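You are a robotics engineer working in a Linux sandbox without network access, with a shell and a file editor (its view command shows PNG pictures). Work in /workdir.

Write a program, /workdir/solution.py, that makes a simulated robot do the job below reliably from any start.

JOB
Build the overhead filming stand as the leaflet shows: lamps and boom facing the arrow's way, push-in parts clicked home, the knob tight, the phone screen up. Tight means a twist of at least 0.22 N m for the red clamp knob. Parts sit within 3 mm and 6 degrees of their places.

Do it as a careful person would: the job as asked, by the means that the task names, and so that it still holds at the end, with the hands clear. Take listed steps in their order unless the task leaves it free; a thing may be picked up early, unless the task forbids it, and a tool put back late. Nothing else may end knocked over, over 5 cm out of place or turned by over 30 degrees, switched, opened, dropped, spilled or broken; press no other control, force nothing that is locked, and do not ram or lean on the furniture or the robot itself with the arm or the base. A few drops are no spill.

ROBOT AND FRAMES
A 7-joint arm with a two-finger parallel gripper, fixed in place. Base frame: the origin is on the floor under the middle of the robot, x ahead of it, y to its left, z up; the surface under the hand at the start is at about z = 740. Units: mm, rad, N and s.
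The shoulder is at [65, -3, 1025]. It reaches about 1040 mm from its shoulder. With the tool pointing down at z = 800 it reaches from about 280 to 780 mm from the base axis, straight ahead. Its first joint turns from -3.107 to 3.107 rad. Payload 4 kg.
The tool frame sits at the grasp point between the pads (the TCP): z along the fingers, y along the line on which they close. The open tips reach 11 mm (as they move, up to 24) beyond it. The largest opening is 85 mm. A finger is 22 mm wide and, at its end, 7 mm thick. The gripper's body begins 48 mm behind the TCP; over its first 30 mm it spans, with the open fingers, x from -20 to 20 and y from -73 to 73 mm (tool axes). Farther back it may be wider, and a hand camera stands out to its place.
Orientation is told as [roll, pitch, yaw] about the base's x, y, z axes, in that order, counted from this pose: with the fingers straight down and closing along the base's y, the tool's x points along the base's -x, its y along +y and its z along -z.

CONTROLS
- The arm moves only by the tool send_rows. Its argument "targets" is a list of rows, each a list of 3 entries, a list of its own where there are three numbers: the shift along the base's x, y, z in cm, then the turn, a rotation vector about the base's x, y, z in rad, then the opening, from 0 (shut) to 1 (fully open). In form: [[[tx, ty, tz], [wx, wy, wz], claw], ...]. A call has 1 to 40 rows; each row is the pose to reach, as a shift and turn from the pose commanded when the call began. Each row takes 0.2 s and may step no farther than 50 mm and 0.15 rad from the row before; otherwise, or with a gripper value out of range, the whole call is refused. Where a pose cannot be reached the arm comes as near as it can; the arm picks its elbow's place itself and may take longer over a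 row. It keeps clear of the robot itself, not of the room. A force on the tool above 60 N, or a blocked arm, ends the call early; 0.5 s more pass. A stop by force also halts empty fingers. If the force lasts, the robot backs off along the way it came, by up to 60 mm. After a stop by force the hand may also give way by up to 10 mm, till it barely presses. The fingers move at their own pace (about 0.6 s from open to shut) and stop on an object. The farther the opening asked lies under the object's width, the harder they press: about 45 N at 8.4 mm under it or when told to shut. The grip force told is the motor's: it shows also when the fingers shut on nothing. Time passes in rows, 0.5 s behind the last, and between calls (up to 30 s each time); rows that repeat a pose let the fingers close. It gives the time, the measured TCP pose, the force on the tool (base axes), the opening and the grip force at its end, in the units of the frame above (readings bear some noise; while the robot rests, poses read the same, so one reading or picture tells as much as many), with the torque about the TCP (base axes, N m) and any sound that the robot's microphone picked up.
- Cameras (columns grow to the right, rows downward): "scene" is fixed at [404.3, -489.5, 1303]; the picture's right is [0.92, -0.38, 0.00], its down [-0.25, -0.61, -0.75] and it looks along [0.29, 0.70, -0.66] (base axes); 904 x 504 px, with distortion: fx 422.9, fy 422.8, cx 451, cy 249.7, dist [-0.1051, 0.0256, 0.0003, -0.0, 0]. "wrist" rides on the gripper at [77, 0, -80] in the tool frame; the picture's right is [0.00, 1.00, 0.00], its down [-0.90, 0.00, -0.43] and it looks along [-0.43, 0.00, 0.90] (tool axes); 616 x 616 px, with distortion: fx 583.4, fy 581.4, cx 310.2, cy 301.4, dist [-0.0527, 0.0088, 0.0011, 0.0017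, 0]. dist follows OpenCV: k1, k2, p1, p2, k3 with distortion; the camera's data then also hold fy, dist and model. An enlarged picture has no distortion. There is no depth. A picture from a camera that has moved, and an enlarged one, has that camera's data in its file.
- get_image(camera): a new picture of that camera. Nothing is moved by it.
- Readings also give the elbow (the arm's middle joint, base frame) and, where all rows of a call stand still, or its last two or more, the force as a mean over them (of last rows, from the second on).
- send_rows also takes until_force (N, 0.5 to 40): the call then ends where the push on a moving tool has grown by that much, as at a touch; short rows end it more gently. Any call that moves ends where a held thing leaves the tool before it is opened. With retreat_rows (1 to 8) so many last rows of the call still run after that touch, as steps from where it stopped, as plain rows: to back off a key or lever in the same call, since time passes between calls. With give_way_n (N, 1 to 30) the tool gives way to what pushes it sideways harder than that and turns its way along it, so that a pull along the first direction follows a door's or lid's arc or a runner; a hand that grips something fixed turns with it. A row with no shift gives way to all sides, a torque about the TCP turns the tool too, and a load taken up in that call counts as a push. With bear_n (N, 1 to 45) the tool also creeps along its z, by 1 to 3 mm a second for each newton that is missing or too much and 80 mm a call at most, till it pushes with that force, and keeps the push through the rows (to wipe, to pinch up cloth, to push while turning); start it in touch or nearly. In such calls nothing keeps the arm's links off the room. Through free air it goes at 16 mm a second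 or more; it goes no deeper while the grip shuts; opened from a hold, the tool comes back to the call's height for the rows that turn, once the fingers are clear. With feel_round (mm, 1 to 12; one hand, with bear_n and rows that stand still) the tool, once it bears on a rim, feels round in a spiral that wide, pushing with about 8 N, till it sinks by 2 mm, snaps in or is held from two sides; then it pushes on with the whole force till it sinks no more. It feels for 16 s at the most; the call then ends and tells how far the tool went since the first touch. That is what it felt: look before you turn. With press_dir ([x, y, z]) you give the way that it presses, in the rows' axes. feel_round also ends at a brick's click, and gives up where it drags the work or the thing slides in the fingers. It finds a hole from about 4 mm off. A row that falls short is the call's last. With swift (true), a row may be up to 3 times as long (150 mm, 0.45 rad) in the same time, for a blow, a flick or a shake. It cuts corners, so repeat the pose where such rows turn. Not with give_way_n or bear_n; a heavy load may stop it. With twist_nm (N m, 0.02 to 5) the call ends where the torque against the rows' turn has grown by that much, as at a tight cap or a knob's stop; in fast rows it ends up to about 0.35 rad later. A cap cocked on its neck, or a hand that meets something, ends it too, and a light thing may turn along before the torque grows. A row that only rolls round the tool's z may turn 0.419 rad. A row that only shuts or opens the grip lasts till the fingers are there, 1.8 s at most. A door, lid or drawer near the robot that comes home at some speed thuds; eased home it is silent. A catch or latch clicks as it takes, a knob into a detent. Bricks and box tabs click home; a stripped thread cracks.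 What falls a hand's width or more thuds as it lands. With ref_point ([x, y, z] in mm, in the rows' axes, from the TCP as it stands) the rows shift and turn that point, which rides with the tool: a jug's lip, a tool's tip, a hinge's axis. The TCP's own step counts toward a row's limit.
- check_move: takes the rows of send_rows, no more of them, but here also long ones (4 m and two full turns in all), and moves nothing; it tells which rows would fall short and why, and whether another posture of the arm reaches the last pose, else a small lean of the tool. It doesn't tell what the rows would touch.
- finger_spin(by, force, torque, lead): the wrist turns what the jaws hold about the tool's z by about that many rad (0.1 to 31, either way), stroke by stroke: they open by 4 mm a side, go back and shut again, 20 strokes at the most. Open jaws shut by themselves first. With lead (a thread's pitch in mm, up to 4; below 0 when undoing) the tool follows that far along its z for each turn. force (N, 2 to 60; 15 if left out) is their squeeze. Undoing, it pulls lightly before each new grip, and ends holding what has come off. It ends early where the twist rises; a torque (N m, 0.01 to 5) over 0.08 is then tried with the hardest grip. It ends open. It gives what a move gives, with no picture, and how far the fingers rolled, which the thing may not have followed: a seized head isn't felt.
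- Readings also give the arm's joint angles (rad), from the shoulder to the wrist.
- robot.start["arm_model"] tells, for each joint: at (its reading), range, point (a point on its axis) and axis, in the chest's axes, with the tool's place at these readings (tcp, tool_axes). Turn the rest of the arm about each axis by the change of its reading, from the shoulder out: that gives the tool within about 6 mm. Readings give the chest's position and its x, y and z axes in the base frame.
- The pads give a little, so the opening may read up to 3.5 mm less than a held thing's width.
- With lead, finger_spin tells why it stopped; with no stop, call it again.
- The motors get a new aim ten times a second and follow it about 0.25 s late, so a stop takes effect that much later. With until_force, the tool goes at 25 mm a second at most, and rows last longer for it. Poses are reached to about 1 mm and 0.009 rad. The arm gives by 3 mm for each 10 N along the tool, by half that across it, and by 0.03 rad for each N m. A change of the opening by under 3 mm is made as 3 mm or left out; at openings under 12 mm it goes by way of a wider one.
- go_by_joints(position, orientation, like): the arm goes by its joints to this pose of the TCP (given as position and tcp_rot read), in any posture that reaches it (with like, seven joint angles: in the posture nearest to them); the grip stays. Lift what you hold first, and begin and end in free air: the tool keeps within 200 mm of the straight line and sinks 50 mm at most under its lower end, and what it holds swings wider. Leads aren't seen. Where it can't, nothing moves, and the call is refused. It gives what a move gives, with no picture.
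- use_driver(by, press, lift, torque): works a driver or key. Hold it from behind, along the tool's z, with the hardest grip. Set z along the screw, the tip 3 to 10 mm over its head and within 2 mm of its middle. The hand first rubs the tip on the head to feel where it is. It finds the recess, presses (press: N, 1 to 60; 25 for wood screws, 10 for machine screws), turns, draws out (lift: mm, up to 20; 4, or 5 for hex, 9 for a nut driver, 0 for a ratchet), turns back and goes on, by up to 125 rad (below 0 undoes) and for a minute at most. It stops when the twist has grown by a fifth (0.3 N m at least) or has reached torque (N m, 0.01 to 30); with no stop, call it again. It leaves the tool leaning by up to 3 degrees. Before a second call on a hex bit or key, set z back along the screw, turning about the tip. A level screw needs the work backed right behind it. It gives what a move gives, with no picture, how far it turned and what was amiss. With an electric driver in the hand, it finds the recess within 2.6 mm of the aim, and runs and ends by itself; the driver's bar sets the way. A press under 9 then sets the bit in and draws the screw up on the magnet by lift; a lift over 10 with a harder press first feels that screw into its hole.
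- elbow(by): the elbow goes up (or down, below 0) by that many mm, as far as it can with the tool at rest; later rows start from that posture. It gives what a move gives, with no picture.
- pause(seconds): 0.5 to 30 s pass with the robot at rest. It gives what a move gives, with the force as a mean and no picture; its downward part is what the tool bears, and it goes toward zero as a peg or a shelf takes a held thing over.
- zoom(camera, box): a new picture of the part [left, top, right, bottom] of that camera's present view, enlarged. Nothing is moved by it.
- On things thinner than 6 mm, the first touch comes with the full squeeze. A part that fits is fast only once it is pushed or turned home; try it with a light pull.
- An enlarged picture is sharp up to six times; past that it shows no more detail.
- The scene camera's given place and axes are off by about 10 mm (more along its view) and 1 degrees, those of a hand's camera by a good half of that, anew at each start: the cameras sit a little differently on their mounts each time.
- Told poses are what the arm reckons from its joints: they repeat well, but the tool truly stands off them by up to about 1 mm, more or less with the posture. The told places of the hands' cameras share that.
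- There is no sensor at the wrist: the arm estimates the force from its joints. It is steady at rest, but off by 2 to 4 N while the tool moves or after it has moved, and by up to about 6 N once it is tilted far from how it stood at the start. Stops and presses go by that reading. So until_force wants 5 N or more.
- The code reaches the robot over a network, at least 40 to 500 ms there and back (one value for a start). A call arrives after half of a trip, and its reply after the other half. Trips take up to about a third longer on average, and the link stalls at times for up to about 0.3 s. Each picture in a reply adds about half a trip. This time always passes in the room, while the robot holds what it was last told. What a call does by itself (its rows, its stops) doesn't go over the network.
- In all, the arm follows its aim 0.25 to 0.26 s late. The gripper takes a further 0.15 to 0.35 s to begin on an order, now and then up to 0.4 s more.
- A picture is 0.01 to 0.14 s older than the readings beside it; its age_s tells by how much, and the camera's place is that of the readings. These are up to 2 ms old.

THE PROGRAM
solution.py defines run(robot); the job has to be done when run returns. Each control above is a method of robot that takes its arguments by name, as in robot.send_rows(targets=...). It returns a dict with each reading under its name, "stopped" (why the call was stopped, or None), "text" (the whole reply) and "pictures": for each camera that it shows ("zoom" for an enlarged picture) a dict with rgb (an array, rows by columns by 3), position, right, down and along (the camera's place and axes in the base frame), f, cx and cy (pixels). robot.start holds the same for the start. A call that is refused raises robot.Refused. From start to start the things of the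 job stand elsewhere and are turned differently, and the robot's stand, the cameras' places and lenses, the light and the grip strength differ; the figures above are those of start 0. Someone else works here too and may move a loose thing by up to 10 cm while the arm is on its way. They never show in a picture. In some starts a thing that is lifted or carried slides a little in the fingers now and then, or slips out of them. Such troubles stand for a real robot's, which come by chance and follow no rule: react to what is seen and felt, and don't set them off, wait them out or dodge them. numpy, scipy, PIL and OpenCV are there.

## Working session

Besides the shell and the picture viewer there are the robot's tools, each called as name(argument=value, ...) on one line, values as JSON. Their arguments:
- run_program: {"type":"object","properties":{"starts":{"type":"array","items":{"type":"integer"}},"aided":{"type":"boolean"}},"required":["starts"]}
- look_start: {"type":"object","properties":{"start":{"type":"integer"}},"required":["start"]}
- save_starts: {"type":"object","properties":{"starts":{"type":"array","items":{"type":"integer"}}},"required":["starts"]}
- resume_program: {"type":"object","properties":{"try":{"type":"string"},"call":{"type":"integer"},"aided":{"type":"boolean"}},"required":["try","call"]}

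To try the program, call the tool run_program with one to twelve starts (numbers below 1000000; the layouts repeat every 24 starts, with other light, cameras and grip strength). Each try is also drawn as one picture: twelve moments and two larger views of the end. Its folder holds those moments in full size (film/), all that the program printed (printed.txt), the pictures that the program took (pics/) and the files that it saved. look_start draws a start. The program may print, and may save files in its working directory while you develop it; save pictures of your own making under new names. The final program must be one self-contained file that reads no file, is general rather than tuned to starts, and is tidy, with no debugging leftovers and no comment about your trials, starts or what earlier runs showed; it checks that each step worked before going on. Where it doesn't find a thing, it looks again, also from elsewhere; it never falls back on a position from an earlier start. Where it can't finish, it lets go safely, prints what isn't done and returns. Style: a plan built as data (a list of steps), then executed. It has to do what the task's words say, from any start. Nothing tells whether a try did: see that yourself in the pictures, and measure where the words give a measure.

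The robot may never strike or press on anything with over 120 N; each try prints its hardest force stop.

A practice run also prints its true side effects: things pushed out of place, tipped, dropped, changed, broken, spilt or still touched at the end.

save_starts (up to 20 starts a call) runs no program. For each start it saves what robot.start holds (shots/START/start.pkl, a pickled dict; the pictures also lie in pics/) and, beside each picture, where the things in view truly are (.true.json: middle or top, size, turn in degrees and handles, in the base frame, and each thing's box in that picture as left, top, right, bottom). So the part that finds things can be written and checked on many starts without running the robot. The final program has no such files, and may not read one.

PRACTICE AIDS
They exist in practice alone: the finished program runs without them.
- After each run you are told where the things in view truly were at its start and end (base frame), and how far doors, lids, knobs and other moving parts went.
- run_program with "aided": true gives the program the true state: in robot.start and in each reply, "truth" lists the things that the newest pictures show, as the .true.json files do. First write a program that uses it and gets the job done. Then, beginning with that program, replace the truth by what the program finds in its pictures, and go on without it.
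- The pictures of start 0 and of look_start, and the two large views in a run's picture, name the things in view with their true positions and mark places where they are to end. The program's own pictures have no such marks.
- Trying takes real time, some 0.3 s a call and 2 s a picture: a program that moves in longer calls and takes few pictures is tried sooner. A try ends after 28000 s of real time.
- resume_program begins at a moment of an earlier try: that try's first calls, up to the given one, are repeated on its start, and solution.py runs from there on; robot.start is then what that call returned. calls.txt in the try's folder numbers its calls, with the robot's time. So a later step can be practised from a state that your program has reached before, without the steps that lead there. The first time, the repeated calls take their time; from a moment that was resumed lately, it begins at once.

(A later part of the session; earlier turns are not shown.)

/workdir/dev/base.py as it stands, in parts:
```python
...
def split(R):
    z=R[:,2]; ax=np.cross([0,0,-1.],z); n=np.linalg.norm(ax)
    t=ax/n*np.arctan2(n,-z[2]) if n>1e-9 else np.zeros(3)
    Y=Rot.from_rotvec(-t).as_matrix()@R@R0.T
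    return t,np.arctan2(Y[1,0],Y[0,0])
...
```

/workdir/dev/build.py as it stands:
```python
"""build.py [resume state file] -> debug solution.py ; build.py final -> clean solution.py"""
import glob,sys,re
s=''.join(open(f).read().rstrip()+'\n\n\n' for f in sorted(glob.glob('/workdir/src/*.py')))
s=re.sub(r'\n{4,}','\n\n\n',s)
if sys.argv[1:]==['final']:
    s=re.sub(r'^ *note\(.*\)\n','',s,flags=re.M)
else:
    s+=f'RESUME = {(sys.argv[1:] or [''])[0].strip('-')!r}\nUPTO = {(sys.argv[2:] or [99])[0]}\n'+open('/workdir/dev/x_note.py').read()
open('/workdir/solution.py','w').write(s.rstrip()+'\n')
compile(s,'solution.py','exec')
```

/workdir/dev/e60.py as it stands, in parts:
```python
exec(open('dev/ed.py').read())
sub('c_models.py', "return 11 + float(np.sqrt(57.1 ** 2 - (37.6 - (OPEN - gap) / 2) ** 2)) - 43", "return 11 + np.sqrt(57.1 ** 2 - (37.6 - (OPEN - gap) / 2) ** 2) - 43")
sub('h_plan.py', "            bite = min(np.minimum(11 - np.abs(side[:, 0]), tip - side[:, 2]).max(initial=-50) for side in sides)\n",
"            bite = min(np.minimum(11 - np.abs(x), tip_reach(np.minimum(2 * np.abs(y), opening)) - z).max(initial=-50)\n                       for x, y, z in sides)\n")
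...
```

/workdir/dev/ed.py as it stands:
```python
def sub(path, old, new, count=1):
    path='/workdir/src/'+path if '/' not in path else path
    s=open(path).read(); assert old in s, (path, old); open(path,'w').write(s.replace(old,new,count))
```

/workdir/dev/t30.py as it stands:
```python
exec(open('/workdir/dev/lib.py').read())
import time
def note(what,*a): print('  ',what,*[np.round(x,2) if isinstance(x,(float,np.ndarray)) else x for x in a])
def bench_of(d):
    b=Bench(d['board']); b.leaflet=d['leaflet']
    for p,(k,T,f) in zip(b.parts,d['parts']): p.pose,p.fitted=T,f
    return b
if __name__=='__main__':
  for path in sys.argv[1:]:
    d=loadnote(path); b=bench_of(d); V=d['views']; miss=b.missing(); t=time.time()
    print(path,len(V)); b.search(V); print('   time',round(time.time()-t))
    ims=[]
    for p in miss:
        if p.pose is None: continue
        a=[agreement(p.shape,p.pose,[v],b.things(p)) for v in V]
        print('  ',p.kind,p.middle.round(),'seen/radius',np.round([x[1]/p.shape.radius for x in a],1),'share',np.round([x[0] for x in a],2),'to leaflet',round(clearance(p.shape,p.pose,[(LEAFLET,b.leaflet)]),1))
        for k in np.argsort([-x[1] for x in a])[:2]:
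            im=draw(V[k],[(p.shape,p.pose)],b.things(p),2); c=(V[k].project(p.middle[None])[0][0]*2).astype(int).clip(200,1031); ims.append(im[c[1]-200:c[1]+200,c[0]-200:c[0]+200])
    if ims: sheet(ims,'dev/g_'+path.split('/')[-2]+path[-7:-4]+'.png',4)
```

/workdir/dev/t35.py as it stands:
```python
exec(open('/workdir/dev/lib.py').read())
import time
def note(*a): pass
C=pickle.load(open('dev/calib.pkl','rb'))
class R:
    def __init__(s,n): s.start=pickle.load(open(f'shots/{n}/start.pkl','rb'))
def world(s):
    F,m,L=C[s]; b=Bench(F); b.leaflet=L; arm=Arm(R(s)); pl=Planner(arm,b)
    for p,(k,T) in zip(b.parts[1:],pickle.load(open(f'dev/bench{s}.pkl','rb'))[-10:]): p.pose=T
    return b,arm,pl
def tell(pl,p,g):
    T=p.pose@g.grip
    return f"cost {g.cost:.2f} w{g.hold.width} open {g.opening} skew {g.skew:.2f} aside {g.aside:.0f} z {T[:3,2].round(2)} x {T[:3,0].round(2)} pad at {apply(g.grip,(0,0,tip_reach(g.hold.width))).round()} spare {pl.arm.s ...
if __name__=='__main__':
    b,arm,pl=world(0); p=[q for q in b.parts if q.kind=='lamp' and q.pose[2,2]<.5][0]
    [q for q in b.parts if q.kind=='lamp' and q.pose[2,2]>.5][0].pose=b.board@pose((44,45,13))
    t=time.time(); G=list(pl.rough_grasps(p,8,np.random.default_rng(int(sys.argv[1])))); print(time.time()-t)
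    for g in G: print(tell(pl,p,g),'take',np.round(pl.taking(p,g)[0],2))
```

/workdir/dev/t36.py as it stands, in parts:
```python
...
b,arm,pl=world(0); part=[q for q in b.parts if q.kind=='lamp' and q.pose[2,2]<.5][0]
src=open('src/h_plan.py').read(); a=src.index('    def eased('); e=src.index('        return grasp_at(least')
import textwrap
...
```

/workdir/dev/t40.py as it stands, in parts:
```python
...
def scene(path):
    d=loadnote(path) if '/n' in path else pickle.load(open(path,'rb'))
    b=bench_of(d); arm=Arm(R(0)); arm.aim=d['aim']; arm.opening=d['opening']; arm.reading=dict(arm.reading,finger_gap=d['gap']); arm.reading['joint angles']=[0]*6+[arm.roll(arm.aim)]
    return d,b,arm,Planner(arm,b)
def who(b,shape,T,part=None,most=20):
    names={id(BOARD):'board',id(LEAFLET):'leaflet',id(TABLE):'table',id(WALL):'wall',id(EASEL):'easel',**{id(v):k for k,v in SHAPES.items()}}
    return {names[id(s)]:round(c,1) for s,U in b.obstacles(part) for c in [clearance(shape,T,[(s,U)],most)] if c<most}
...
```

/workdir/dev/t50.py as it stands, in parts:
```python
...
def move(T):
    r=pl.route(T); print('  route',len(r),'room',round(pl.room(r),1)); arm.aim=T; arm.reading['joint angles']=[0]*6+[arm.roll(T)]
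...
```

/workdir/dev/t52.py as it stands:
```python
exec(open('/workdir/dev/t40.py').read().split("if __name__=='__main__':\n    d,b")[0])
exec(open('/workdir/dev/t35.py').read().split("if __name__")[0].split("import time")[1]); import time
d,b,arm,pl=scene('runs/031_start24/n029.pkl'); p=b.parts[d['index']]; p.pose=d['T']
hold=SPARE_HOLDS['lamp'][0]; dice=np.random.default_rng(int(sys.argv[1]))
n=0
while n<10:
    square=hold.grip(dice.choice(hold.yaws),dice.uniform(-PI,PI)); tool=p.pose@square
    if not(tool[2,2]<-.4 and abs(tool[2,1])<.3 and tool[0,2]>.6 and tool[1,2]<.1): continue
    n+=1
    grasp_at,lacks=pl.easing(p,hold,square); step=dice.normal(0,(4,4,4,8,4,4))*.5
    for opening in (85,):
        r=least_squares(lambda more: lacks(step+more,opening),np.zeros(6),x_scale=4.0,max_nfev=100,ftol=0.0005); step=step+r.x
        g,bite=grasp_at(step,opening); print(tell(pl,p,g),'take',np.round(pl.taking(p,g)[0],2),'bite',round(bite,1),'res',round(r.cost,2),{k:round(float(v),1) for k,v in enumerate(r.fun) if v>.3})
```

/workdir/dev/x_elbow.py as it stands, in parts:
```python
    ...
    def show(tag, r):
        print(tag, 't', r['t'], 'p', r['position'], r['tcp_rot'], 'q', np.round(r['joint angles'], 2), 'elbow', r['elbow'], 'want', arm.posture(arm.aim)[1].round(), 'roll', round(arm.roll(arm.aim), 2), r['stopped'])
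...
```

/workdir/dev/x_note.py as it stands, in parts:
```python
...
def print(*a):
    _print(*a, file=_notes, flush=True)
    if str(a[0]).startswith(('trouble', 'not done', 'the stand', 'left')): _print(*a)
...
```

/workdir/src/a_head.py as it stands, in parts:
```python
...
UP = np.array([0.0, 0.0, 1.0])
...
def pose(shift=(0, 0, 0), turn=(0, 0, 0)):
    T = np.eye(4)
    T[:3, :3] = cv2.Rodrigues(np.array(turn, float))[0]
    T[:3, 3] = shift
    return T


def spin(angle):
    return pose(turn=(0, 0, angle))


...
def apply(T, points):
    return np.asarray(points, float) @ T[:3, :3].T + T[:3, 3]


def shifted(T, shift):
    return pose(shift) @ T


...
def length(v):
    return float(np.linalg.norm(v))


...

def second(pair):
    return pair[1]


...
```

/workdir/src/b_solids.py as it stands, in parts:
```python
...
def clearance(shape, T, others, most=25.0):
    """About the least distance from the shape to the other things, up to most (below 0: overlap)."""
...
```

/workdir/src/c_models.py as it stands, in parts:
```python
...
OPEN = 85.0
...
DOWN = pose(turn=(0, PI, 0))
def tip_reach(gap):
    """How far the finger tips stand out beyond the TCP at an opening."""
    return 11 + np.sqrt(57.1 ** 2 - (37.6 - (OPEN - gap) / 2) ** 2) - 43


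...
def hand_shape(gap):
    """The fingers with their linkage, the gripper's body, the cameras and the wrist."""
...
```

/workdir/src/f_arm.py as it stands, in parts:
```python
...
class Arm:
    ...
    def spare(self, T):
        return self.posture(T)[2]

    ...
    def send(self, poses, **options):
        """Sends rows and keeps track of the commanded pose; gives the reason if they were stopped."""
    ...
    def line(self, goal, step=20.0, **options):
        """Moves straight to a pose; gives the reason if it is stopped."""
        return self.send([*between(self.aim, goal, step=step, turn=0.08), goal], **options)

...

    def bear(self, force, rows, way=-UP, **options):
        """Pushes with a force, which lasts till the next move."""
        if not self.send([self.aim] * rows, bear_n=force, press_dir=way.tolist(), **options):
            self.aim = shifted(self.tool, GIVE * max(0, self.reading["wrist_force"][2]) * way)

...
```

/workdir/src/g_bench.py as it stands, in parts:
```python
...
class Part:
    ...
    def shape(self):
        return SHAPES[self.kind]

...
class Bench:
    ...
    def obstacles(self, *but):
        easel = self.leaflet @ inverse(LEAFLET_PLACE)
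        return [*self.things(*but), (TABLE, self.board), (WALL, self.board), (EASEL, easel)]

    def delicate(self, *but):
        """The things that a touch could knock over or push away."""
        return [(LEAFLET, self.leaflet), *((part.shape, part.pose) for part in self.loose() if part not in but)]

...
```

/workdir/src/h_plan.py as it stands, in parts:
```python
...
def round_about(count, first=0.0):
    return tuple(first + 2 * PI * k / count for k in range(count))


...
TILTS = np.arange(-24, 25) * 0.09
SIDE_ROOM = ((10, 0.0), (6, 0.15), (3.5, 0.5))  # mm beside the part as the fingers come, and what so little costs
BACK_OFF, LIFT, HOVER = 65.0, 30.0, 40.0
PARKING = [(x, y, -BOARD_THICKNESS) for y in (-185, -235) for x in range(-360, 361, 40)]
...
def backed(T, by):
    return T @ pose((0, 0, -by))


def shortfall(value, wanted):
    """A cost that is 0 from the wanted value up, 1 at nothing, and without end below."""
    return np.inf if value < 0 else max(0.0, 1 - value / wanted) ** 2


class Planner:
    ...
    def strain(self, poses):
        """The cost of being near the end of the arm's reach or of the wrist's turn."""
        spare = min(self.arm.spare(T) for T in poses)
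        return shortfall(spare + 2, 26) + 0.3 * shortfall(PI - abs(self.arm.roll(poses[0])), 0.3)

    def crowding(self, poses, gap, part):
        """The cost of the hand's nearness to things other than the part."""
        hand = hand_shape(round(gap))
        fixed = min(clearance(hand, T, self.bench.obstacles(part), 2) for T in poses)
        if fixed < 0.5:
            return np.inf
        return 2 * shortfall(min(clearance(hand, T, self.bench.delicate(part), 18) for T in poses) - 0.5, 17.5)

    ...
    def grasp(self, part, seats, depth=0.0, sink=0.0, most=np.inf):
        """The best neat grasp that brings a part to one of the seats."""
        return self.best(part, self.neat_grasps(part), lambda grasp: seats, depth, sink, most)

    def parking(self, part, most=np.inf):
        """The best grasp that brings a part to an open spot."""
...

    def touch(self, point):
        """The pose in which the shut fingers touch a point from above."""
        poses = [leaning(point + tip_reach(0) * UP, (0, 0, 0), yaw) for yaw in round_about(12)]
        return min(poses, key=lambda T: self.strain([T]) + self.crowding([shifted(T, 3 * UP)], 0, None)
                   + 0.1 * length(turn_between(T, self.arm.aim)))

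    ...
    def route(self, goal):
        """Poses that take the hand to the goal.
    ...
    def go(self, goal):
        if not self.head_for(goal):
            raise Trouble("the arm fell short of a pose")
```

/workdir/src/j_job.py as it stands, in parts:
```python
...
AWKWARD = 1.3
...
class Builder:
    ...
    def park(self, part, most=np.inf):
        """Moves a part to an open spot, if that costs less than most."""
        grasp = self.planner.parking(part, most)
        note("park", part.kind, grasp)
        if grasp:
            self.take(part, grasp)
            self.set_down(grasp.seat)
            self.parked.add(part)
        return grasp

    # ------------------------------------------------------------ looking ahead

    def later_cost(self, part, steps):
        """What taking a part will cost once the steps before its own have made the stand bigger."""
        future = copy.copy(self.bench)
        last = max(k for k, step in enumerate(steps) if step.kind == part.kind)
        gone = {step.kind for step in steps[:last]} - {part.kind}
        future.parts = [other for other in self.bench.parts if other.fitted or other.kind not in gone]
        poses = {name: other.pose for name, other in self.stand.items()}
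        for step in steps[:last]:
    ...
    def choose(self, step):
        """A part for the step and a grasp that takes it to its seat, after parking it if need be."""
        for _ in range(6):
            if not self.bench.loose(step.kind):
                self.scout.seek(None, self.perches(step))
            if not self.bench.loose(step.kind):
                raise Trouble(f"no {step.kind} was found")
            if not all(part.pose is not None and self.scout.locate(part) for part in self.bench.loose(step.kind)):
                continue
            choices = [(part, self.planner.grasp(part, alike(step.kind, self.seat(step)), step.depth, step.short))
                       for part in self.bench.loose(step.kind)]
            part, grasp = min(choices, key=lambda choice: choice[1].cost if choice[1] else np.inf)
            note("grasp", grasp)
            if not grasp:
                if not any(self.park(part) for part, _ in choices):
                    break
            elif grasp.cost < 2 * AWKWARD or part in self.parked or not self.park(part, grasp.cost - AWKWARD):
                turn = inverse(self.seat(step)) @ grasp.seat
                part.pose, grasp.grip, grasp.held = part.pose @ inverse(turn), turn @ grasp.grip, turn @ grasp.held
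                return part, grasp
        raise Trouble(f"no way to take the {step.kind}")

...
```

```bash
cd /workdir; sed -i 's/step=dice.normal(0,(4,4,4,8,4,4))\*.5/step=dice.normal(0,(4,4,4,8,4,4))*.3+np.array([0,36*np.sign(tool[1,1]),-6,0,0,0])/' dev/t52.py
export OMP_NUM_THREADS=1; (timeout 300 python3 dev/t52.py 1 > /tmp/a.txt &  timeout 300 python3 dev/t52.py 2 > /tmp/b.txt; wait); cat /tmp/a.txt /tmp/b.txt | cut -c1-300
```

```text
cost inf w16 open 85 skew 0.18 aside 34 z [ 0.85 -0.17 -0.49] x [ 0.48 -0.09  0.87] pad at [ 8. 33. 31.] spare 8 take inf bite 0.6 res 125.02 {0: 8.0, 4: 9.5, 5: 9.7, 13: 0.6, 16: 0.5, 19: 0.7, 25: 0.5, 26: 0.7}
cost inf w16 open 85 skew 0.21 aside 35 z [ 0.77 -0.14 -0.63] x [ 0.63 -0.    0.77] pad at [ 2. 37. 41.] spare -1 take inf bite -1.7 res 191.1 {0: 13.7, 4: 0.7, 5: 13.8, 9: 0.8, 13: 0.5, 16: 0.5, 19: 0.7, 25: 0.5, 26: 0.8}
cost inf w16 open 85 skew 0.29 aside -30 z [ 0.76 -0.14 -0.64] x [-0.62 -0.46 -0.63] pad at [-6. 30. 38.] spare -3 take inf bite -3.4 res 1200.65 {0: 17.9, 4: 11.9, 9: 8.2, 10: 40.9, 13: 8.6, 16: 6.7, 19: 6.7, 21: 3.0, 22: 5.6, 26: 0.9}
cost inf w16 open 85 skew 0.14 aside -40 z [ 0.75 -0.13 -0.65] x [-0.64  0.07 -0.76] pad at [ 9. 39. 44.] spare -1 take inf bite 0.4 res 77.92 {0: 8.6, 3: 3.1, 4: 2.2, 5: 7.6, 9: 1.3, 10: 1.7, 13: 0.7, 16: 0.7, 19: 1.8, 26: 0.7}
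cost inf w16 open 85 skew 0.71 aside -41 z [ 0.85 -0.15 -0.5 ] x [-0.22  0.78 -0.59] pad at [35. 31. 17.] spare 3 take inf bite 1.8 res 71.75 {0: 5.0, 2: 6.4, 3: 5.1, 5: 7.1, 6: 0.6, 22: 0.6, 24: 0.7, 26: 0.6}
cost inf w16 open 85 skew 0.07 aside 32 z [ 0.89 -0.18 -0.42] x [0.45 0.21 0.87] pad at [-4. 32. 44.] spare 21 take inf bite 0.5 res 1544.47 {0: 8.2, 4: 16.1, 5: 16.0, 6: 2.4, 10: 41.5, 13: 27.4, 16: 4.5, 19: 1.6, 25: 0.5, 26: 0.7}
cost inf w16 open 85 skew 0.12 aside -41 z [ 0.73 -0.07 -0.68] x [-0.68 -0.15 -0.72] pad at [-0. 44. 40.] spare -3 take inf bite -4.1 res 428.04 {0: 19.9, 3: 6.5, 5: 6.6, 9: 6.6, 10: 13.1, 13: 1.5, 16: 8.6, 19: 8.6, 21: 3.4, 26: 1.0}
cost inf w16 open 85 skew 0.06 aside 36 z [ 0.79 -0.13 -0.6 ] x [0.61 0.15 0.77] pad at [-2. 37. 40.] spare 5 take inf bite -1.8 res 224.95 {0: 13.9, 4: 7.7, 5: 6.3, 10: 10.0, 13: 4.9, 16: 4.0, 19: 4.0, 25: 0.5, 26: 0.8}
cost inf w16 open 85 skew 0.28 aside -40 z [ 0.75 -0.09 -0.66] x [-0.66  0.07 -0.75] pad at [ 6. 44. 41.] spare -1 take inf bite -1.7 res 186.31 {0: 13.7, 3: 2.9, 5: 12.3, 9: 2.6, 10: 3.1, 13: 1.4, 16: 2.0, 19: 1.4, 21: 0.5, 26: 0.8}
cost inf w16 open 85 skew 0.14 aside -41 z [ 0.73 -0.08 -0.68] x [-0.68 -0.1  -0.72] pad at [ 2. 44. 43.] spare -2 take inf bite -4.4 res 326.91 {0: 20.4, 3: 6.1, 4: 0.4, 5: 5.5, 9: 3.9, 10: 7.8, 13: 5.6, 16: 4.6, 19: 6.2, 21: 0.9, 26: 1.0}
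cost inf w16 open 85 skew 0.04 aside -37 z [ 0.76 -0.15 -0.64] x [-0.65 -0.22 -0.73] pad at [-9. 36. 44.] spare -2 take inf bite 0.1 res 1245.15 {0: 9.2, 4: 15.4, 5: 14.0, 9: 5.2, 10: 39.9, 13: 18.3, 16: 2.8, 19: 3.9, 21: 0.5, 26: 0.7}
cost inf w16 open 85 skew 0.15 aside 40 z [ 0.82 -0.11 -0.57] x [0.57 0.07 0.82] pad at [-1. 42. 44.] spare 16 take inf bite 0.5 res 214.91 {0: 8.3, 3: 3.6, 4: 9.8, 5: 15.6, 6: 0.4, 10: 0.7, 13: 0.7, 16: 0.7, 19: 2.0, 25: 0.6, 26: 0.7}
cost inf w16 open 85 skew 0.15 aside -40 z [ 0.75 -0.13 -0.65] x [-0.64  0.1  -0.76] pad at [10. 39. 46.] spare -1 take inf bite 0.3 res 80.84 {0: 8.8, 3: 3.6, 4: 3.3, 5: 7.1, 9: 1.2, 13: 1.1, 16: 1.1, 19: 2.3, 26: 0.7}
cost 2.99 w16 open 85 skew 0.18 aside 32 z [ 0.82 -0.18 -0.54] x [0.55 0.03 0.83] pad at [ 1. 30. 38.] spare 6 take inf bite 2.9 res 255.8 {0: 2.2, 4: 17.0, 5: 14.6, 10: 0.7, 13: 0.7, 16: 0.7, 19: 2.0, 25: 0.5, 26: 0.5}
cost inf w16 open 85 skew 0.20 aside 39 z [ 0.76 -0.15 -0.63] x [ 0.62 -0.13  0.78] pad at [12. 38. 47.] spare 0 take inf bite -0.1 res 71.97 {0: 9.7, 3: 0.8, 4: 1.8, 5: 6.6, 9: 0.5, 13: 0.4, 19: 0.5, 25: 0.6, 26: 0.7}
cost 2.84 w16 open 85 skew 0.05 aside 34 z [ 0.68  0.03 -0.73] x [0.73 0.02 0.68] pad at [-4. 34. 36.] spare -3 take inf bite 2.8 res 2502.83 {0: 2.5, 4: 8.0, 5: 5.2, 6: 2.8, 9: 5.8, 10: 7.2, 13: 2.7, 16: 18.7, 17: 9.3, 19: 47.2, 20: 46.1, 21: 4.1, 22: 1.3, 25: 0.5, 26: 0.5}
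cost inf w16 open 85 skew 0.05 aside -37 z [ 0.89 -0.11 -0.44] x [-0.45 -0.28 -0.85] pad at [-9. 36. 46.] spare 35 take inf bite 2.0 res 4640.49 {0: 4.6, 4: 19.9, 5: 22.5, 6: 9.4, 10: 41.7, 13: 40.3, 14: 1.2, 16: 40.8, 17: 1.2, 19: 39.8, 20: 1.2, 22: 40.6, 26: 0.6}
cost inf w16 open 85 skew 0.07 aside -37 z [ 0.78 -0.13 -0.61] x [-0.62 -0.25 -0.74] pad at [-9. 37. 45.] spare 7 take inf bite -0.0 res 1504.88 {0: 9.6, 4: 15.5, 5: 12.9, 10: 40.2, 13: 29.0, 16: 5.4, 19: 5.4, 26: 0.7}
cost inf w16 open 85 skew 0.17 aside 39 z [ 0.76 -0.11 -0.64] x [0.65 0.04 0.76] pad at [-0. 41. 42.] spare -1 take inf bite -1.7 res 199.67 {0: 13.8, 3: 0.7, 4: 3.5, 5: 13.8, 9: 0.9, 13: 0.5, 16: 0.5, 19: 0.7, 25: 0.6, 26: 0.8}
cost inf w16 open 85 skew 0.13 aside 39 z [ 0.77 -0.13 -0.62] x [ 0.62 -0.02  0.78] pad at [ 6. 38. 40.] spare 0 take inf bite -0.6 res 97.28 {0: 11.1, 3: 0.7, 4: 3.7, 5: 7.5, 9: 0.4, 19: 0.4, 25: 0.6, 26: 0.7}
```

```bash
cd /workdir; grep -h -A3 "^  park" runs/02[0-6]_*/notes.txt | grep -E "park|trouble" | cut -c1-110 | sort | uniq -c | sort -k5,5n | awk '{$1="";print}' | tail -70
```

```text
 park column None
 park knob cost 0.00 w 40.6 skew 0.00 open 60.6 grip [ 0. 0. 26.48] rpy [ 0. 0. -135.]
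 park weight cost 0.00 w 38 skew 0.00 open 58 grip [ 0. -0. 25.83] rpy [ 0. 0. 135.]
 park weight cost 0.00 w 38 skew 0.00 open 58 grip [ 0. -0. 25.83] rpy [ -0. -0. 105.]
 park weight cost 0.00 w 38 skew 0.00 open 58 grip [-0. -0. 25.83] rpy [ 0. 0. 15.]
 park cradle cost 0.00 w 40 skew 0.00 open 60 grip [-0. -0. 31.57] rpy [ 0. -0. 90.]
 park knob None
 park lamp None
 park weight cost 0.00 w 38 skew 0.00 open 58 grip [-0. 0. 25.83] rpy [ 0. -0. 0.]
 trouble: no way to take the lamp
 park lamp cost 0.09 w 36 skew 0.00 open 56 grip [ 2.43 -0. 91.36] rpy [ 0. -10.3 180. ]
 park knob cost 0.53 w 40.6 skew 0.00 open 53 grip [ 3.64 -0.97 24.99] rpy [ -0. -10.1 165. ]
 park cradle cost 1.32 w 40 skew 0.00 open 52 grip [ 1.45 8.12 -0.38] rpy [-179.9 -51.3 89.8]
 park cradle cost 1.95 w 14 skew 0.00 open 64 grip [-22.94 0.03 -16.65] rpy [-180. 44.6 -0.1]
 park microphone cost 2.19 w 24 skew 0.00 open 44 grip [14.64 -0. 69.28] rpy [180. -87.2 -0. ]
 park microphone cost 2.20 w 24 skew 0.00 open 44 grip [14.64 -0. 69.28] rpy [180. -87.2 -0. ]
```

```bash
cd /workdir; cat > dev/e61.py <<'EOF'
exec(open('dev/ed.py').read())
sub('h_plan.py', "BACK_OFF, LIFT, HOVER = 65.0, 30.0, 40.0", "BACK_OFF, LIFT, HOVER, DRAG = 65.0, 30.0, 40.0, 70.0")
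sub('h_plan.py', '''    def touch(self, point):
''', '''    def dragging(self, part):
        """A pose in which one finger of the open hand rests on a low part, and a shift that draws it into the open; or None."""
        bench, skin = self.bench, apply(part.pose, part.shape.skin)
        top = skin[skin[:, 2] > skin[:, 2].max() - 1].mean(0)

        def closeness(way):
            path = [shifted(part.pose, share * way + 5 * UP) for share in (0.25, 0.5, 0.75, 1)]
            if min(clearance(part.shape, T, bench.obstacles(part), 1) for T in path) < 0:
                return np.inf
            room = clearance(part.shape, path[-1], bench.delicate(part), DRAG)
            return shortfall(room, DRAG) + abs(length((top + way)[:2]) - 550) / 100

        way = min((DRAG * spin(angle)[:3, 0] for angle in round_about(12)), key=closeness)
        best = np.inf, None
        if closeness(way) < np.inf and np.ptp(skin[:, 2]) < 40:
            for yaw, tilt, side in itertools.product(round_about(24), TILTS[12:-12:2], (1, -1)):
                T = pose(top) @ spin(yaw) @ pose(turn=(0, tilt, 0)) @ DOWN
                T = T @ pose((11 * np.sign(T[2, 0]), side * (OPEN / 2 + 4), -tip_reach(OPEN)))
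                poses = [shifted(T, shift) for shift in (0 * UP, way, LIFT * UP)]
                cost = self.strain(poses) + 0.3 * abs(tilt)
                cost += self.crowding(poses, OPEN, part) if cost < best[0] else 0
                best = (cost, (T, way)) if cost < best[0] else best
        return best[1]

    def touch(self, point):
''')
sub('f_arm.py', '''    def bear(self, force, rows, way=-UP, **options):
        """Pushes with a force, which lasts till the next move."""
        if not self.send([self.aim] * rows, bear_n=force, press_dir=way.tolist(), **options):
''', '''    def bear(self, force, rows, way=-UP, slide=0 * UP, **options):
        """Pushes with a force, which lasts till the next move."""
        poses = [shifted(self.aim, share * slide) for share in np.linspace(0, 1, rows)]
        if not self.send(poses, bear_n=force, press_dir=way.tolist(), **options):
''')
sub('j_job.py', '''    # ------------------------------------------------------------ looking ahead
''', '''    def drag(self, part):
        """Draws a part into the open with a finger tip; tells whether there was a way to try that."""
        arm, found = self.arm, self.planner.dragging(part)
        note("drag", part.kind, found)
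        if found:
            touch, way = found
            arm.opening = OPEN
            self.planner.go(shifted(touch, 15 * UP))
            arm.line(shifted(touch, -6 * UP), step=3, until_force=6)
            arm.bear(8, 25, slide=way)
            arm.line(shifted(arm.aim, LIFT * UP))
            part.pose = shifted(part.pose, way)
        return bool(found)

    # ------------------------------------------------------------ looking ahead
''')
sub('j_job.py', '''                if not any(self.park(part) for part, _ in choices):
''', '''                if not any(self.park(part, 3 * AWKWARD) or self.drag(part) or self.park(part) for part, _ in choices):
''')
EOF
python3 dev/e61.py
cat > dev/t53.py <<'EOF'
exec(open('/workdir/dev/t40.py').read().split("if __name__=='__main__':\n    d,b")[0])
exec(open('/workdir/dev/t35.py').read().split("if __name__")[0].split("import time")[1]); import time
d,b,arm,pl=scene(sys.argv[1]); p=b.parts[d['index']]; p.pose=d['T']
t=time.time(); r=pl.dragging(p); print(time.time()-t)
T,way=r; print(T[:3,3],T[:3,2],T[:3,0],way,[arm.spare(U) for U in (T,shifted(T,way))],who(b,hand_shape(85),T),who(b,hand_shape(85),shifted(T,way),p))
print(len(pl.route(shifted(T,15*UP))))
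p.pose=shifted(p.pose,way); t=time.time(); g=pl.grasp(p,[b.board@pose((44,-45,13))],12); print(g and tell(pl,p,g)); g=pl.parking(p,3.9); print(g and tell(pl,p,g),time.time()-t)
EOF
export OMP_NUM_THREADS=1; (timeout 300 python3 dev/t53.py runs/031_start24/n028.pkl > /tmp/a.txt 2>&1 &  timeout 300 python3 dev/t53.py runs/031_start24/n038.pkl > /tmp/b.txt 2>&1; wait); cat /tmp/a.txt /tmp/b.txt | cut -c1-300
```

```text
0.5194625854492188
Traceback (most recent call last):
  File "/workdir/dev/t53.py", line 5, in <module>
    T,way=r; print(T[:3,3],T[:3,2],T[:3,0],way,[arm.spare(U) for U in (T,shifted(T,way))],who(b,hand_shape(85),T),who(b,hand_shape(85),shifted(T,way),p))
    ^^^^^
TypeError: cannot unpack non-iterable NoneType object
0.2836422920227051
[962.225 350.892 778.459] [ 0.882 -0.    -0.471] [ 0.471 -0.     0.882] [-35.     60.622   0.   ] [2.8623554173919956, 0.5150704828055268] {'lamp': np.float64(-0.1), 'table': np.float64(8.0)} {'table': np.float64(7.9)}
42
None
None 23.19009566307068
```

```bash
cd /workdir; python3 - <<'EOF'
exec(open('dev/ed.py').read())
sub('h_plan.py', "itertools.product(round_about(24), TILTS[12:-12:2], (1, -1))", "itertools.product(round_about(72), TILTS[12:-12], (1, -1))")
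EOF
export OMP_NUM_THREADS=1; (timeout 300 python3 dev/t53.py runs/031_start24/n028.pkl > /tmp/a.txt 2>&1 &  timeout 300 python3 dev/t53.py runs/031_start24/n032.pkl > /tmp/b.txt 2>&1; wait); cat /tmp/a.txt /tmp/b.txt | cut -c1-300
```

```text
2.656466007232666
Traceback (most recent call last):
  File "/workdir/dev/t53.py", line 5, in <module>
    T,way=r; print(T[:3,3],T[:3,2],T[:3,0],way,[arm.spare(U) for U in (T,shifted(T,way))],who(b,hand_shape(85),T),who(b,hand_shape(85),shifted(T,way),p))
    ^^^^^
TypeError: cannot unpack non-iterable NoneType object
2.253716230392456
Traceback (most recent call last):
  File "/workdir/dev/t53.py", line 5, in <module>
    T,way=r; print(T[:3,3],T[:3,2],T[:3,0],way,[arm.spare(U) for U in (T,shifted(T,way))],who(b,hand_shape(85),T),who(b,hand_shape(85),shifted(T,way),p))
    ^^^^^
TypeError: cannot unpack non-iterable NoneType object
```

```bash
cd /workdir; cat > dev/t54.py <<'EOF'
exec(open('/workdir/dev/t40.py').read().split("if __name__=='__main__':\n    d,b")[0])
d,b,arm,pl=scene(sys.argv[1]); p=b.parts[d['index']]; p.pose=d['T']
skin=apply(p.pose,p.shape.skin); top=skin[skin[:,2]>skin[:,2].max()-1].mean(0); print(top,np.ptp(skin[:,2]),show(b.leaflet))
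for a in round_about(12):
    way=DRAG*spin(a)[:3,0]; print(way,[who(b,p.shape,shifted(p.pose,s*way+5*UP),p,3) for s in (.25,.5,1)],clearance(p.shape,shifted(p.pose,way),b.delicate(p),70))
R=[]
for yaw,tilt,side in itertools.product(round_about(72), TILTS[12:-12], (1, -1)):
    T = pose(top) @ spin(yaw) @ pose(turn=(0, tilt, 0)) @ DOWN
    T = T @ pose((11 * np.sign(T[2, 0]), side * (OPEN / 2 + 4), -tip_reach(OPEN)))
    if arm.spare(T)>-2 and T[1,3]>top[1]: R.append((min(clearance(hand_shape(85),U,b.obstacles(p),10) for U in (T,shifted(T,LIFT*UP))),yaw,tilt,T))
for c,yaw,tilt,T in sorted(R,key=lambda r:-r[0])[:8]: print(round(c,1),T[:3,2],T[:3,0],arm.spare(T),arm.spare(shifted(T,LIFT*UP)),who(b,hand_shape(85),T,p),who(b,hand_shape(85),shifted(T,LIFT*UP),p))
EOF
export OMP_NUM_THREADS=1; timeout 300 python3 dev/t54.py runs/031_start24/n028.pkl | sed 's/np.float64//g'
```

```text
[910.815 282.889 763.481] 22.402299696027626 [769.5   53.81 743.84] rpy [ 60.04   0.09 -90.01]
[70.  0.  0.] [{'wall': (-1.2), 'easel': (1.8)}, {'wall': (-18.7), 'easel': (1.8)}, {'wall': (-20.0)}] 70
[60.622 35.     0.   ] [{'wall': (1.2)}, {'wall': (-14.0)}, {'wall': (-19.7)}] 70
[35.    60.622  0.   ] [{}, {'wall': (-1.2)}, {'wall': (-18.7)}] 70
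[ 0. 70.  0.] [{}, {}, {}] 70
[-35.     60.622   0.   ] [{}, {}, {}] 65.89298719995404
[-60.622  35.      0.   ] [{}, {}, {}] 40.02382338520579
[-70.   0.   0.] [{'easel': (1.8)}, {'easel': (1.8)}, {'easel': (1.8)}] 28.933416664835477
[-60.622 -35.      0.   ] [{'easel': (1.0)}, {'easel': (1.0)}, {'easel': (1.1)}] 36.01648557928195
[-35.    -60.622   0.   ] [{'easel': (1.0)}, {'easel': (1.0)}, {'easel': (1.1)}] 53.182261167994454
[ -0. -70.   0.] [{'easel': (1.0)}, {'easel': (1.0)}, {'easel': (1.1)}] 70
[ 35.    -60.622   0.   ] [{'easel': (1.0)}, {'wall': (-1.2), 'easel': (1.0)}, {'wall': (-18.7), 'easel': (1.0)}] 70
[ 60.622 -35.      0.   ] [{'wall': (1.2), 'easel': (1.0)}, {'wall': (-14.0), 'easel': (1.0)}, {'wall': (-19.7), 'easel': (1.0)}] 70
7.9 [ 0.852 -0.228 -0.471] [ 0.455 -0.122  0.882] 6.587953447776613 10.139650350959073 {'leaflet': (11.4), 'table': (7.9), 'easel': (15.3)} {'leaflet': (8.6)}
7.6 [ 0.808 -0.216 -0.549] [ 0.53  -0.142  0.836] -0.7235570839683305 1.7895968098509911 {'leaflet': (10.3), 'table': (16.7), 'easel': (15.3)} {'leaflet': (7.6)}
3.5 [ 0.869 -0.153 -0.471] [ 0.464 -0.082  0.882] 26.607939843759596 30.26124575610129 {'leaflet': (5.9), 'table': (7.9), 'easel': (15.5)} {'leaflet': (3.5)}
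3.3 [ 0.823 -0.145 -0.549] [ 0.54  -0.095  0.836] 18.21011528061706 20.790359325435816 {'leaflet': (5.1), 'table': (16.7), 'easel': (15.5)} {'leaflet': (3.3)}
2.4 [ 0.771 -0.136 -0.622] [ 0.612 -0.108  0.783] 7.0453296221134 8.635688328284232 {'leaflet': (4.4), 'easel': (15.5)} {'leaflet': (2.4)}
-1.2 [ 0.771 -0.136 -0.622] [-0.612  0.108 -0.783] 7.0453296221134 8.635688328284346 {'leaflet': (4.4), 'table': (-1.2), 'easel': (15.5)} {'leaflet': (2.4)}
-1.6 [ 0.879 -0.077 -0.471] [ 0.47  -0.041  0.882] 44.99569302372072 48.74759855394575 {'leaflet': (-0.6), 'table': (8.0), 'easel': (15.9)} {'leaflet': (-1.6)}
-2.1 [ 0.833 -0.073 -0.549] [ 0.547 -0.048  0.836] 35.607726452965835 38.25286122837406 {'leaflet': (-0.1), 'table': (16.7), 'easel': (15.6)} {'leaflet': (-2.1)}
```

```bash
cd /workdir; python3 - <<'EOF'
s=open('src/h_plan.py').read()
a=s.index("    def dragging(self, part):"); b=s.index("    def touch(self, point):")
s=s[:a]+'''    def dragging(self, part):
        """A pose in which one finger of the open hand rests on a low part, and a shift that draws it into the open; or None."""
        bench, skin = self.bench, apply(part.pose, part.shape.skin)
        top = skin[skin[:, 2] > skin[:, 2].max() - 1].mean(0)

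        def hand_cost(T):
            cost = self.strain([T, shifted(T, LIFT * UP)]) + 0.3 * (1 + T[2, 2])
            return cost + self.crowding([T, shifted(T, LIFT * UP)], OPEN, part) if cost < np.inf else cost

        def part_cost(way):
            path = [shifted(part.pose, share * way + 5 * UP) for share in (0.25, 0.5, 0.75, 1)]
            rooms = [min(clearance(part.shape, T, bench.obstacles(part), 1) for T in path),
                     clearance(part.shape, path[-1], bench.delicate(part), DRAG) / DRAG]
            return sum(shortfall(room, 1) for room in rooms) + abs(length((top + way)[:2]) - 550) / 50

        tools = (pose(top) @ spin(yaw) @ pose(turn=(0, tilt, 0)) @ DOWN for yaw in round_about(72) for tilt in TILTS[12:-12])
        touch = min((T @ pose((11 * np.sign(T[2, 0]), side * (OPEN / 2 + 4), -tip_reach(OPEN)))
                     for T in tools for side in (1, -1)), key=hand_cost)
        cost, way = min(((part_cost(way) + hand_cost(shifted(touch, way)), way)
                         for way in (DRAG * spin(angle)[:3, 0] for angle in round_about(24))), key=first)
        return (touch, way) if cost + hand_cost(touch) < np.inf and np.ptp(skin[:, 2]) < 40 else None

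'''+s[b:]
open('src/h_plan.py','w').write(s)
exec(open('dev/ed.py').read())
sub('a_head.py','def second(pair):','def first(pair):\n    return pair[0]\n\n\ndef second(pair):')
EOF
grep -n "first" src/*.py | cut -c1-140
export OMP_NUM_THREADS=1; (timeout 300 python3 dev/t53.py runs/031_start24/n028.pkl > /tmp/a.txt 2>&1 &  timeout 300 python3 dev/t53.py runs/031_start24/n032.pkl > /tmp/b.txt 2>&1; wait); cat /tmp/a.txt /tmp/b.txt | cut -c1-300
```

```text
src/a_head.py:87:def first(pair):
src/d_view.py:140:    first = T
src/d_view.py:145:            moved = np.r_[about - apply(first, shape.middle), turn_between(first, T)]
src/e_search2.py:90:    """Rough poses of a part at rest on the tiles, the best first."""
src/e_search2.py:101:        for first in range(0, len(turns), 100):
src/e_search2.py:102:            some = slice(first, first + 100)
src/f_arm.py:114:        """Turns the first joint towards the tool if it stands reversed, which would keep the arm from part of the table.""
src/f_arm.py:137:        for first in range(0, len(poses), 20):
src/f_arm.py:138:            some = poses[first:first + 20]
src/g_bench.py:153:        """Looks in the views for the parts whose places are not known: upright first, then lying, then leaning.
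src/g_bench.py:173:        """The best of the first few distinct guesses once they are fitted, and its merit."""
src/g_bench.py:181:            first = left.argmax()
src/g_bench.py:182:            possible = self.possible(part, rough[first], 11)
src/g_bench.py:183:            left &= np.abs(marks - marks[first]).max(1) > (12 if possible else 5)
src/g_bench.py:185:                fits.append(self.at_rest(part, rough[first], views))
src/h_plan.py:5:def round_about(count, first=0.0):
src/h_plan.py:6:    return tuple(first + 2 * PI * k / count for k in range(count))
src/h_plan.py:294:                         for way in (DRAG * spin(angle)[:3, 0] for angle in round_about(24))), key=first)
1.7157485485076904
[918.511 328.967 778.354] [ 0.852 -0.228 -0.471] [ 0.455 -0.122  0.882] [-60.622  35.      0.   ] [6.587953447776613, 34.20952090618107] {'leaflet': np.float64(11.4), 'lamp': np.float64(-0.2), 'table': np.float64(7.9), 'easel': np.float64(15.3)} {'board': np.float64(13.6), 'table': np.float64(7.9)}
42
None
None 47.54124617576599
1.4446125030517578
[924.392 330.864 779.868] [ 0.713  0.126 -0.689] [0.679 0.12  0.724] [-60.622  35.      0.   ] [22.822593210025616, 61.100764168030764] {'leaflet': np.float64(6.7), 'lamp': np.float64(-0.2), 'easel': np.float64(17.6)} {'leaflet': np.float64(16.3)}
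Traceback (most recent call last):
  File "/workdir/dev/t53.py", line 6, in <module>
    print(len(pl.route(shifted(T,15*UP))))
              ~~~~~~~~^^^^^^^^^^^^^^^^^^
  File "/workdir/src/h_plan.py", line 368, in route
    raise Trouble("no free way")
Trouble: no free way
```

```bash
cd /workdir; python3 - <<'EOF'
exec(open('dev/ed.py').read())
sub('a_head.py','def first(pair):\n    return pair[0]\n\n\n','')
sub('h_plan.py','''            cost = self.strain([T, shifted(T, LIFT * UP)]) + 0.3 * (1 + T[2, 2])
            return cost + self.crowding([T, shifted(T, LIFT * UP)], OPEN, part) if cost < np.inf else cost
''','''            poses = [T, *(backed(shifted(T, 15 * UP), back) for back in (0, 40, 80, 160))]
            cost = self.strain(poses) + 0.3 * (1 + T[2, 2])
            return cost + self.crowding(poses, OPEN, part) if cost < np.inf else cost
''')
sub('h_plan.py','''        cost, way = min(((part_cost(way) + hand_cost(shifted(touch, way)), way)
                         for way in (DRAG * spin(angle)[:3, 0] for angle in round_about(24))), key=first)
''','''        way, cost = min(((way, part_cost(way) + hand_cost(shifted(touch, way / 2)) + hand_cost(shifted(touch, way)))
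                         for way in (DRAG * spin(angle)[:3, 0] for angle in round_about(24))), key=second)
''')
sub('h_plan.py',"65.0, 30.0, 40.0, 70.0","65.0, 30.0, 40.0, 100.0")
sub('j_job.py','''            arm.bear(8, 25, slide=way)
            arm.line(shifted(arm.aim, LIFT * UP))
''','''            arm.bear(8, 30, slide=way)
            arm.line(shifted(arm.aim, 25 * UP))
''')
EOF
export OMP_NUM_THREADS=1; (timeout 300 python3 dev/t53.py runs/031_start24/n028.pkl > /tmp/a.txt 2>&1 &  timeout 300 python3 dev/t53.py runs/031_start24/n032.pkl > /tmp/b.txt 2>&1; wait); cat /tmp/a.txt /tmp/b.txt | cut -c1-300
```

```text
3.734264373779297
[918.511 328.967 778.354] [ 0.852 -0.228 -0.471] [ 0.455 -0.122  0.882] [-86.603  50.      0.   ] [6.587953447776613, 44.19818140833638] {'leaflet': np.float64(11.4), 'lamp': np.float64(-0.2), 'table': np.float64(7.9), 'easel': np.float64(15.3)} {'board': np.float64(3.7), 'table': np.float64(7.9)}
42
cost 1.38 w36 open 48 skew 0.00 aside 0 z [ 0.75 -0.01 -0.66] x [ 0.66 -0.01  0.75] pad at [ 0. -0. 70.] spare 107
cost 1.99 w36 open 48 skew 0.00 aside 0 z [ 0.75 -0.01 -0.66] x [ 0.66 -0.01  0.75] pad at [ 0. -0. 70.] spare 107 0.8573799133300781
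3.1506874561309814
[936.474 331.707 779.208] [ 0.869 -0.153 -0.471] [ 0.464 -0.082  0.882] [-96.593  25.882   0.   ] [7.134224067162904, 70.57784130044456] {'leaflet': np.float64(13.7), 'lamp': np.float64(-0.2), 'table': np.float64(8.8), 'easel': np.float64(17.4)} {'board': np.float64(7.4), 'table': np.float64(8.8)}
42
cost 2.71 w36 open 56 skew 0.00 aside 0 z [ 0.7  -0.49 -0.51] x [ 0.42 -0.29  0.86] pad at [ 2. -0. 69.] spare 1
cost 3.32 w36 open 56 skew 0.00 aside 0 z [ 0.7  -0.49 -0.51] x [ 0.42 -0.29  0.86] pad at [ 2. -0. 69.] spare 1 0.5531156063079834
```

```bash
cd /workdir; python3 dev/build.py /workdir/runs/031_start24/state2.pkl 3; tail -3 solution.py
```

```text
    sc = Scout.__new__(Scout); sc.arm, sc.bench, sc.planner = arm, b, Planner(arm, b)
    B = Builder(sc); B.stand = {k: b.parts[i] for k, i in d['stand'].items()}
    print('left', [s.name for s in B.build(PLAN[d['step']:UPTO])]); B.withdraw()
```

resume_program(try="031_start24", call=135, aided=true)

```text
start 24: the program ran to its end; ended at 448 s after 52 calls; force stops 0; side effects: none; picture: runs/032_start24/film.png
truly, at the start (base frame, mm): steel counterweight middle [332.0, 153.0, 747.0], turned -160.0 degrees; steel counterweight middle [509.0, 234.0, 756.0], turned -91.0 degrees; wooden boom middle [721.0, -9.0, 776.0], turned 99.0 degrees; red phone middle [555.0, -235.0, 762.0], turned -90.0 degrees; small fill lamp middle [740.0, 416.0, 786.0], turned -15.0 degrees; small fill lamp middle [941.0, 284.0, 750.0], turned -1.0 degrees; small microphone middle [689.0, 189.0, 791.0], turned -54.0 degrees; square column middle [640.0, 247.0, 833.0], turned 60.0 degrees; red clamp knob middle [522.0, 325.0, 756.0], turned -1.0 degrees; yellow phone cradle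 middle [449.0, -73.0, 752.0], turned 54.0 degrees; blue iron foot middle [575.0, 93.0, 769.0], turned -90.0 degrees; filming stand parts board middle [595.0, 55.0, 756.0], turned -90.0 degrees
truly, at the end (base frame, mm): steel counterweight middle [332.0, 153.0, 747.0], turned -160.0 degrees; steel counterweight middle [509.0, 234.0, 756.0], turned -91.0 degrees; wooden boom middle [721.0, -9.0, 776.0], turned 99.0 degrees; red phone middle [555.0, -235.0, 762.0], turned -90.0 degrees; small fill lamp middle [620.0, 49.0, 808.0], turned -91.0 degrees; small fill lamp middle [530.0, 49.0, 808.0], turned -90.0 degrees; small microphone middle [532.0, 133.0, 804.0], turned -66.0 degrees; square column middle [641.0, 247.0, 833.0], turned 60.0 degrees; red clamp knob middle [522.0, 325.0, 756.0], turned -1.0 degrees; yellow phone cradle middle [449.0, -73.0, 752.0], turned 54.0 degrees; blue iron foot middle [575.0, 93.0, 769.0], turned -90.0 degrees
left []
```

```bash
cd /workdir; cut -c1-220 runs/032_start24/notes.txt
```

```text
STEP 2 right lamp after call 135 t 301.2 wall 321 cpu 1 {}
  [1] locate lamp m 0.65 d [-0.55 -0.18  0.49] [-0. -0.  0.] at [987.57 281.28 753.49] rpy [ 74.1 -90.  -75.3]
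  grasp None
  park lamp None
  drag lamp (array([[  0.46,  -0.26,   0.85, 917.28],
       [ -0.12,  -0.97,  -0.23, 328.94],
       [  0.88,   0.  ,  -0.47, 779.55],
       [  0.  ,   0.  ,   0.  ,   1.  ]]), array([-86.6,  50. ,   0. ]))
      > 144 t 354.9 {'bear_n': 8} F [-1.7, 0.7, 8.7] Mz 0.14 gap 85.2 p [832.4, 380.6, 775.9] 
  [2] locate lamp m 0.70 d [ 1.13 -1.68 -4.19] [0.1 3.1 0.1] at [902.09 329.6  749.3 ] rpy [  0.5 -86.9  -1.6]
  grasp cost 1.39 w 36 skew 0.00 open 48 grip [14.99 -0.   89.35] rpy [  0.  -36.1 180. ]
  [3] before grasp lamp m 0.80 d [ 0.16 -0.3   0.01] [ 0.  -0.  -0.1] at [902.26 329.29 749.31] rpy [  0.6 -86.9  -1.7]
  [4] in hand lamp m 0.87 d [ 0.39  2.56 -0.21] [1.1 0.1 0. ] at [530.16  51.62 814.22] rpy [  0.4   1.1 -89.8]
  [5] host foot m 0.87 d [ 0.65 -0.28 -0.18] [-0.  0.  0.] at [575.43  92.31 749.81] rpy [  0.1   0.  -90. ]
  [6] in hand lamp m 0.83 d [-0.02  0.66  0.03] [ 0.3  0.  -0. ] at [530.13  49.67 779.5 ] rpy [  0.1   0.5 -89.8]
  [7] host foot m 0.87 d [ 0.08 -0.13  0.38] [ 0.  0. -0.] at [575.51  92.17 750.19] rpy [  0.   0. -90.]
      > 166 t 403.4 {'until_force': 7} F [-0.3, -0.9, 0.1] Mz -0.18 gap 36.0 p [529.9, 32.2, 864.3] stopped in row 3: force; 
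  lowered 11.23
      > 167 t 412.3 {'bear_n': 12, 'feel_round': 4} F [-1.0, 0.0, 0.8] Mz -0.19 gap 36.0 p [527.9, 34.8, 853.7] the tool went since the first touch: [-2.1, 2.6, -10.6] | stopped in row 5: it sank and bears again, or is h
  felt 0.63
  [8] in hand lamp m 0.84 d [ 0.01 -0.12  0.03] [-0.1  0.  -0.1] at [530.83  50.74 764.24] rpy [  1.    0.2 -91. ]
  [9] host foot m 0.86 d [ 0.13 -0.16 -0.03] [ 0.  0. -0.] at [575.64  92.01 750.16] rpy [  0.   0. -90.]
  misfit 2.75 1.13 0.02
      > 176 t 424.6 {'until_force': 7} F [-1.5, -1.1, 0.9] Mz -0.01 gap 0.0 p [530.2, 51.4, 878.9] stopped in row 5: force; 
      > 177 t 427.6 {'bear_n': 13} F [-2.1, -0.5, 12.2] Mz 0.03 gap 0.0 p [531.0, 51.5, 878.5] 
  pressed 13 -2.28 2 0
      > 178 t 430.6 {'bear_n': 17} F [-4.3, -0.1, 17.8] Mz 0.06 gap 0.0 p [529.4, 51.2, 877.6] heard: snap
  pressed 17 -3.18 3 0
  [10] inspect lamp m 0.72 d [ 0.42 -2.9  -0.65] [-0.2  0.5  1.4] at [530.52  48.17 763.25] rpy [  0.4   0.  -89.6]
  result 0.21 0.13 0.01
left []
```

```bash
cd /workdir; python3 dev/build.py; mkdir -p old; rm -rf old/src_033; cp -r src old/src_033; grep -n "^RESUME\|^UPTO" solution.py; df -h . | tail -1
```

```text
2149:RESUME = ''
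2150:UPTO = 99
/dev/vda        252G  5.2G   76G   7% /
```

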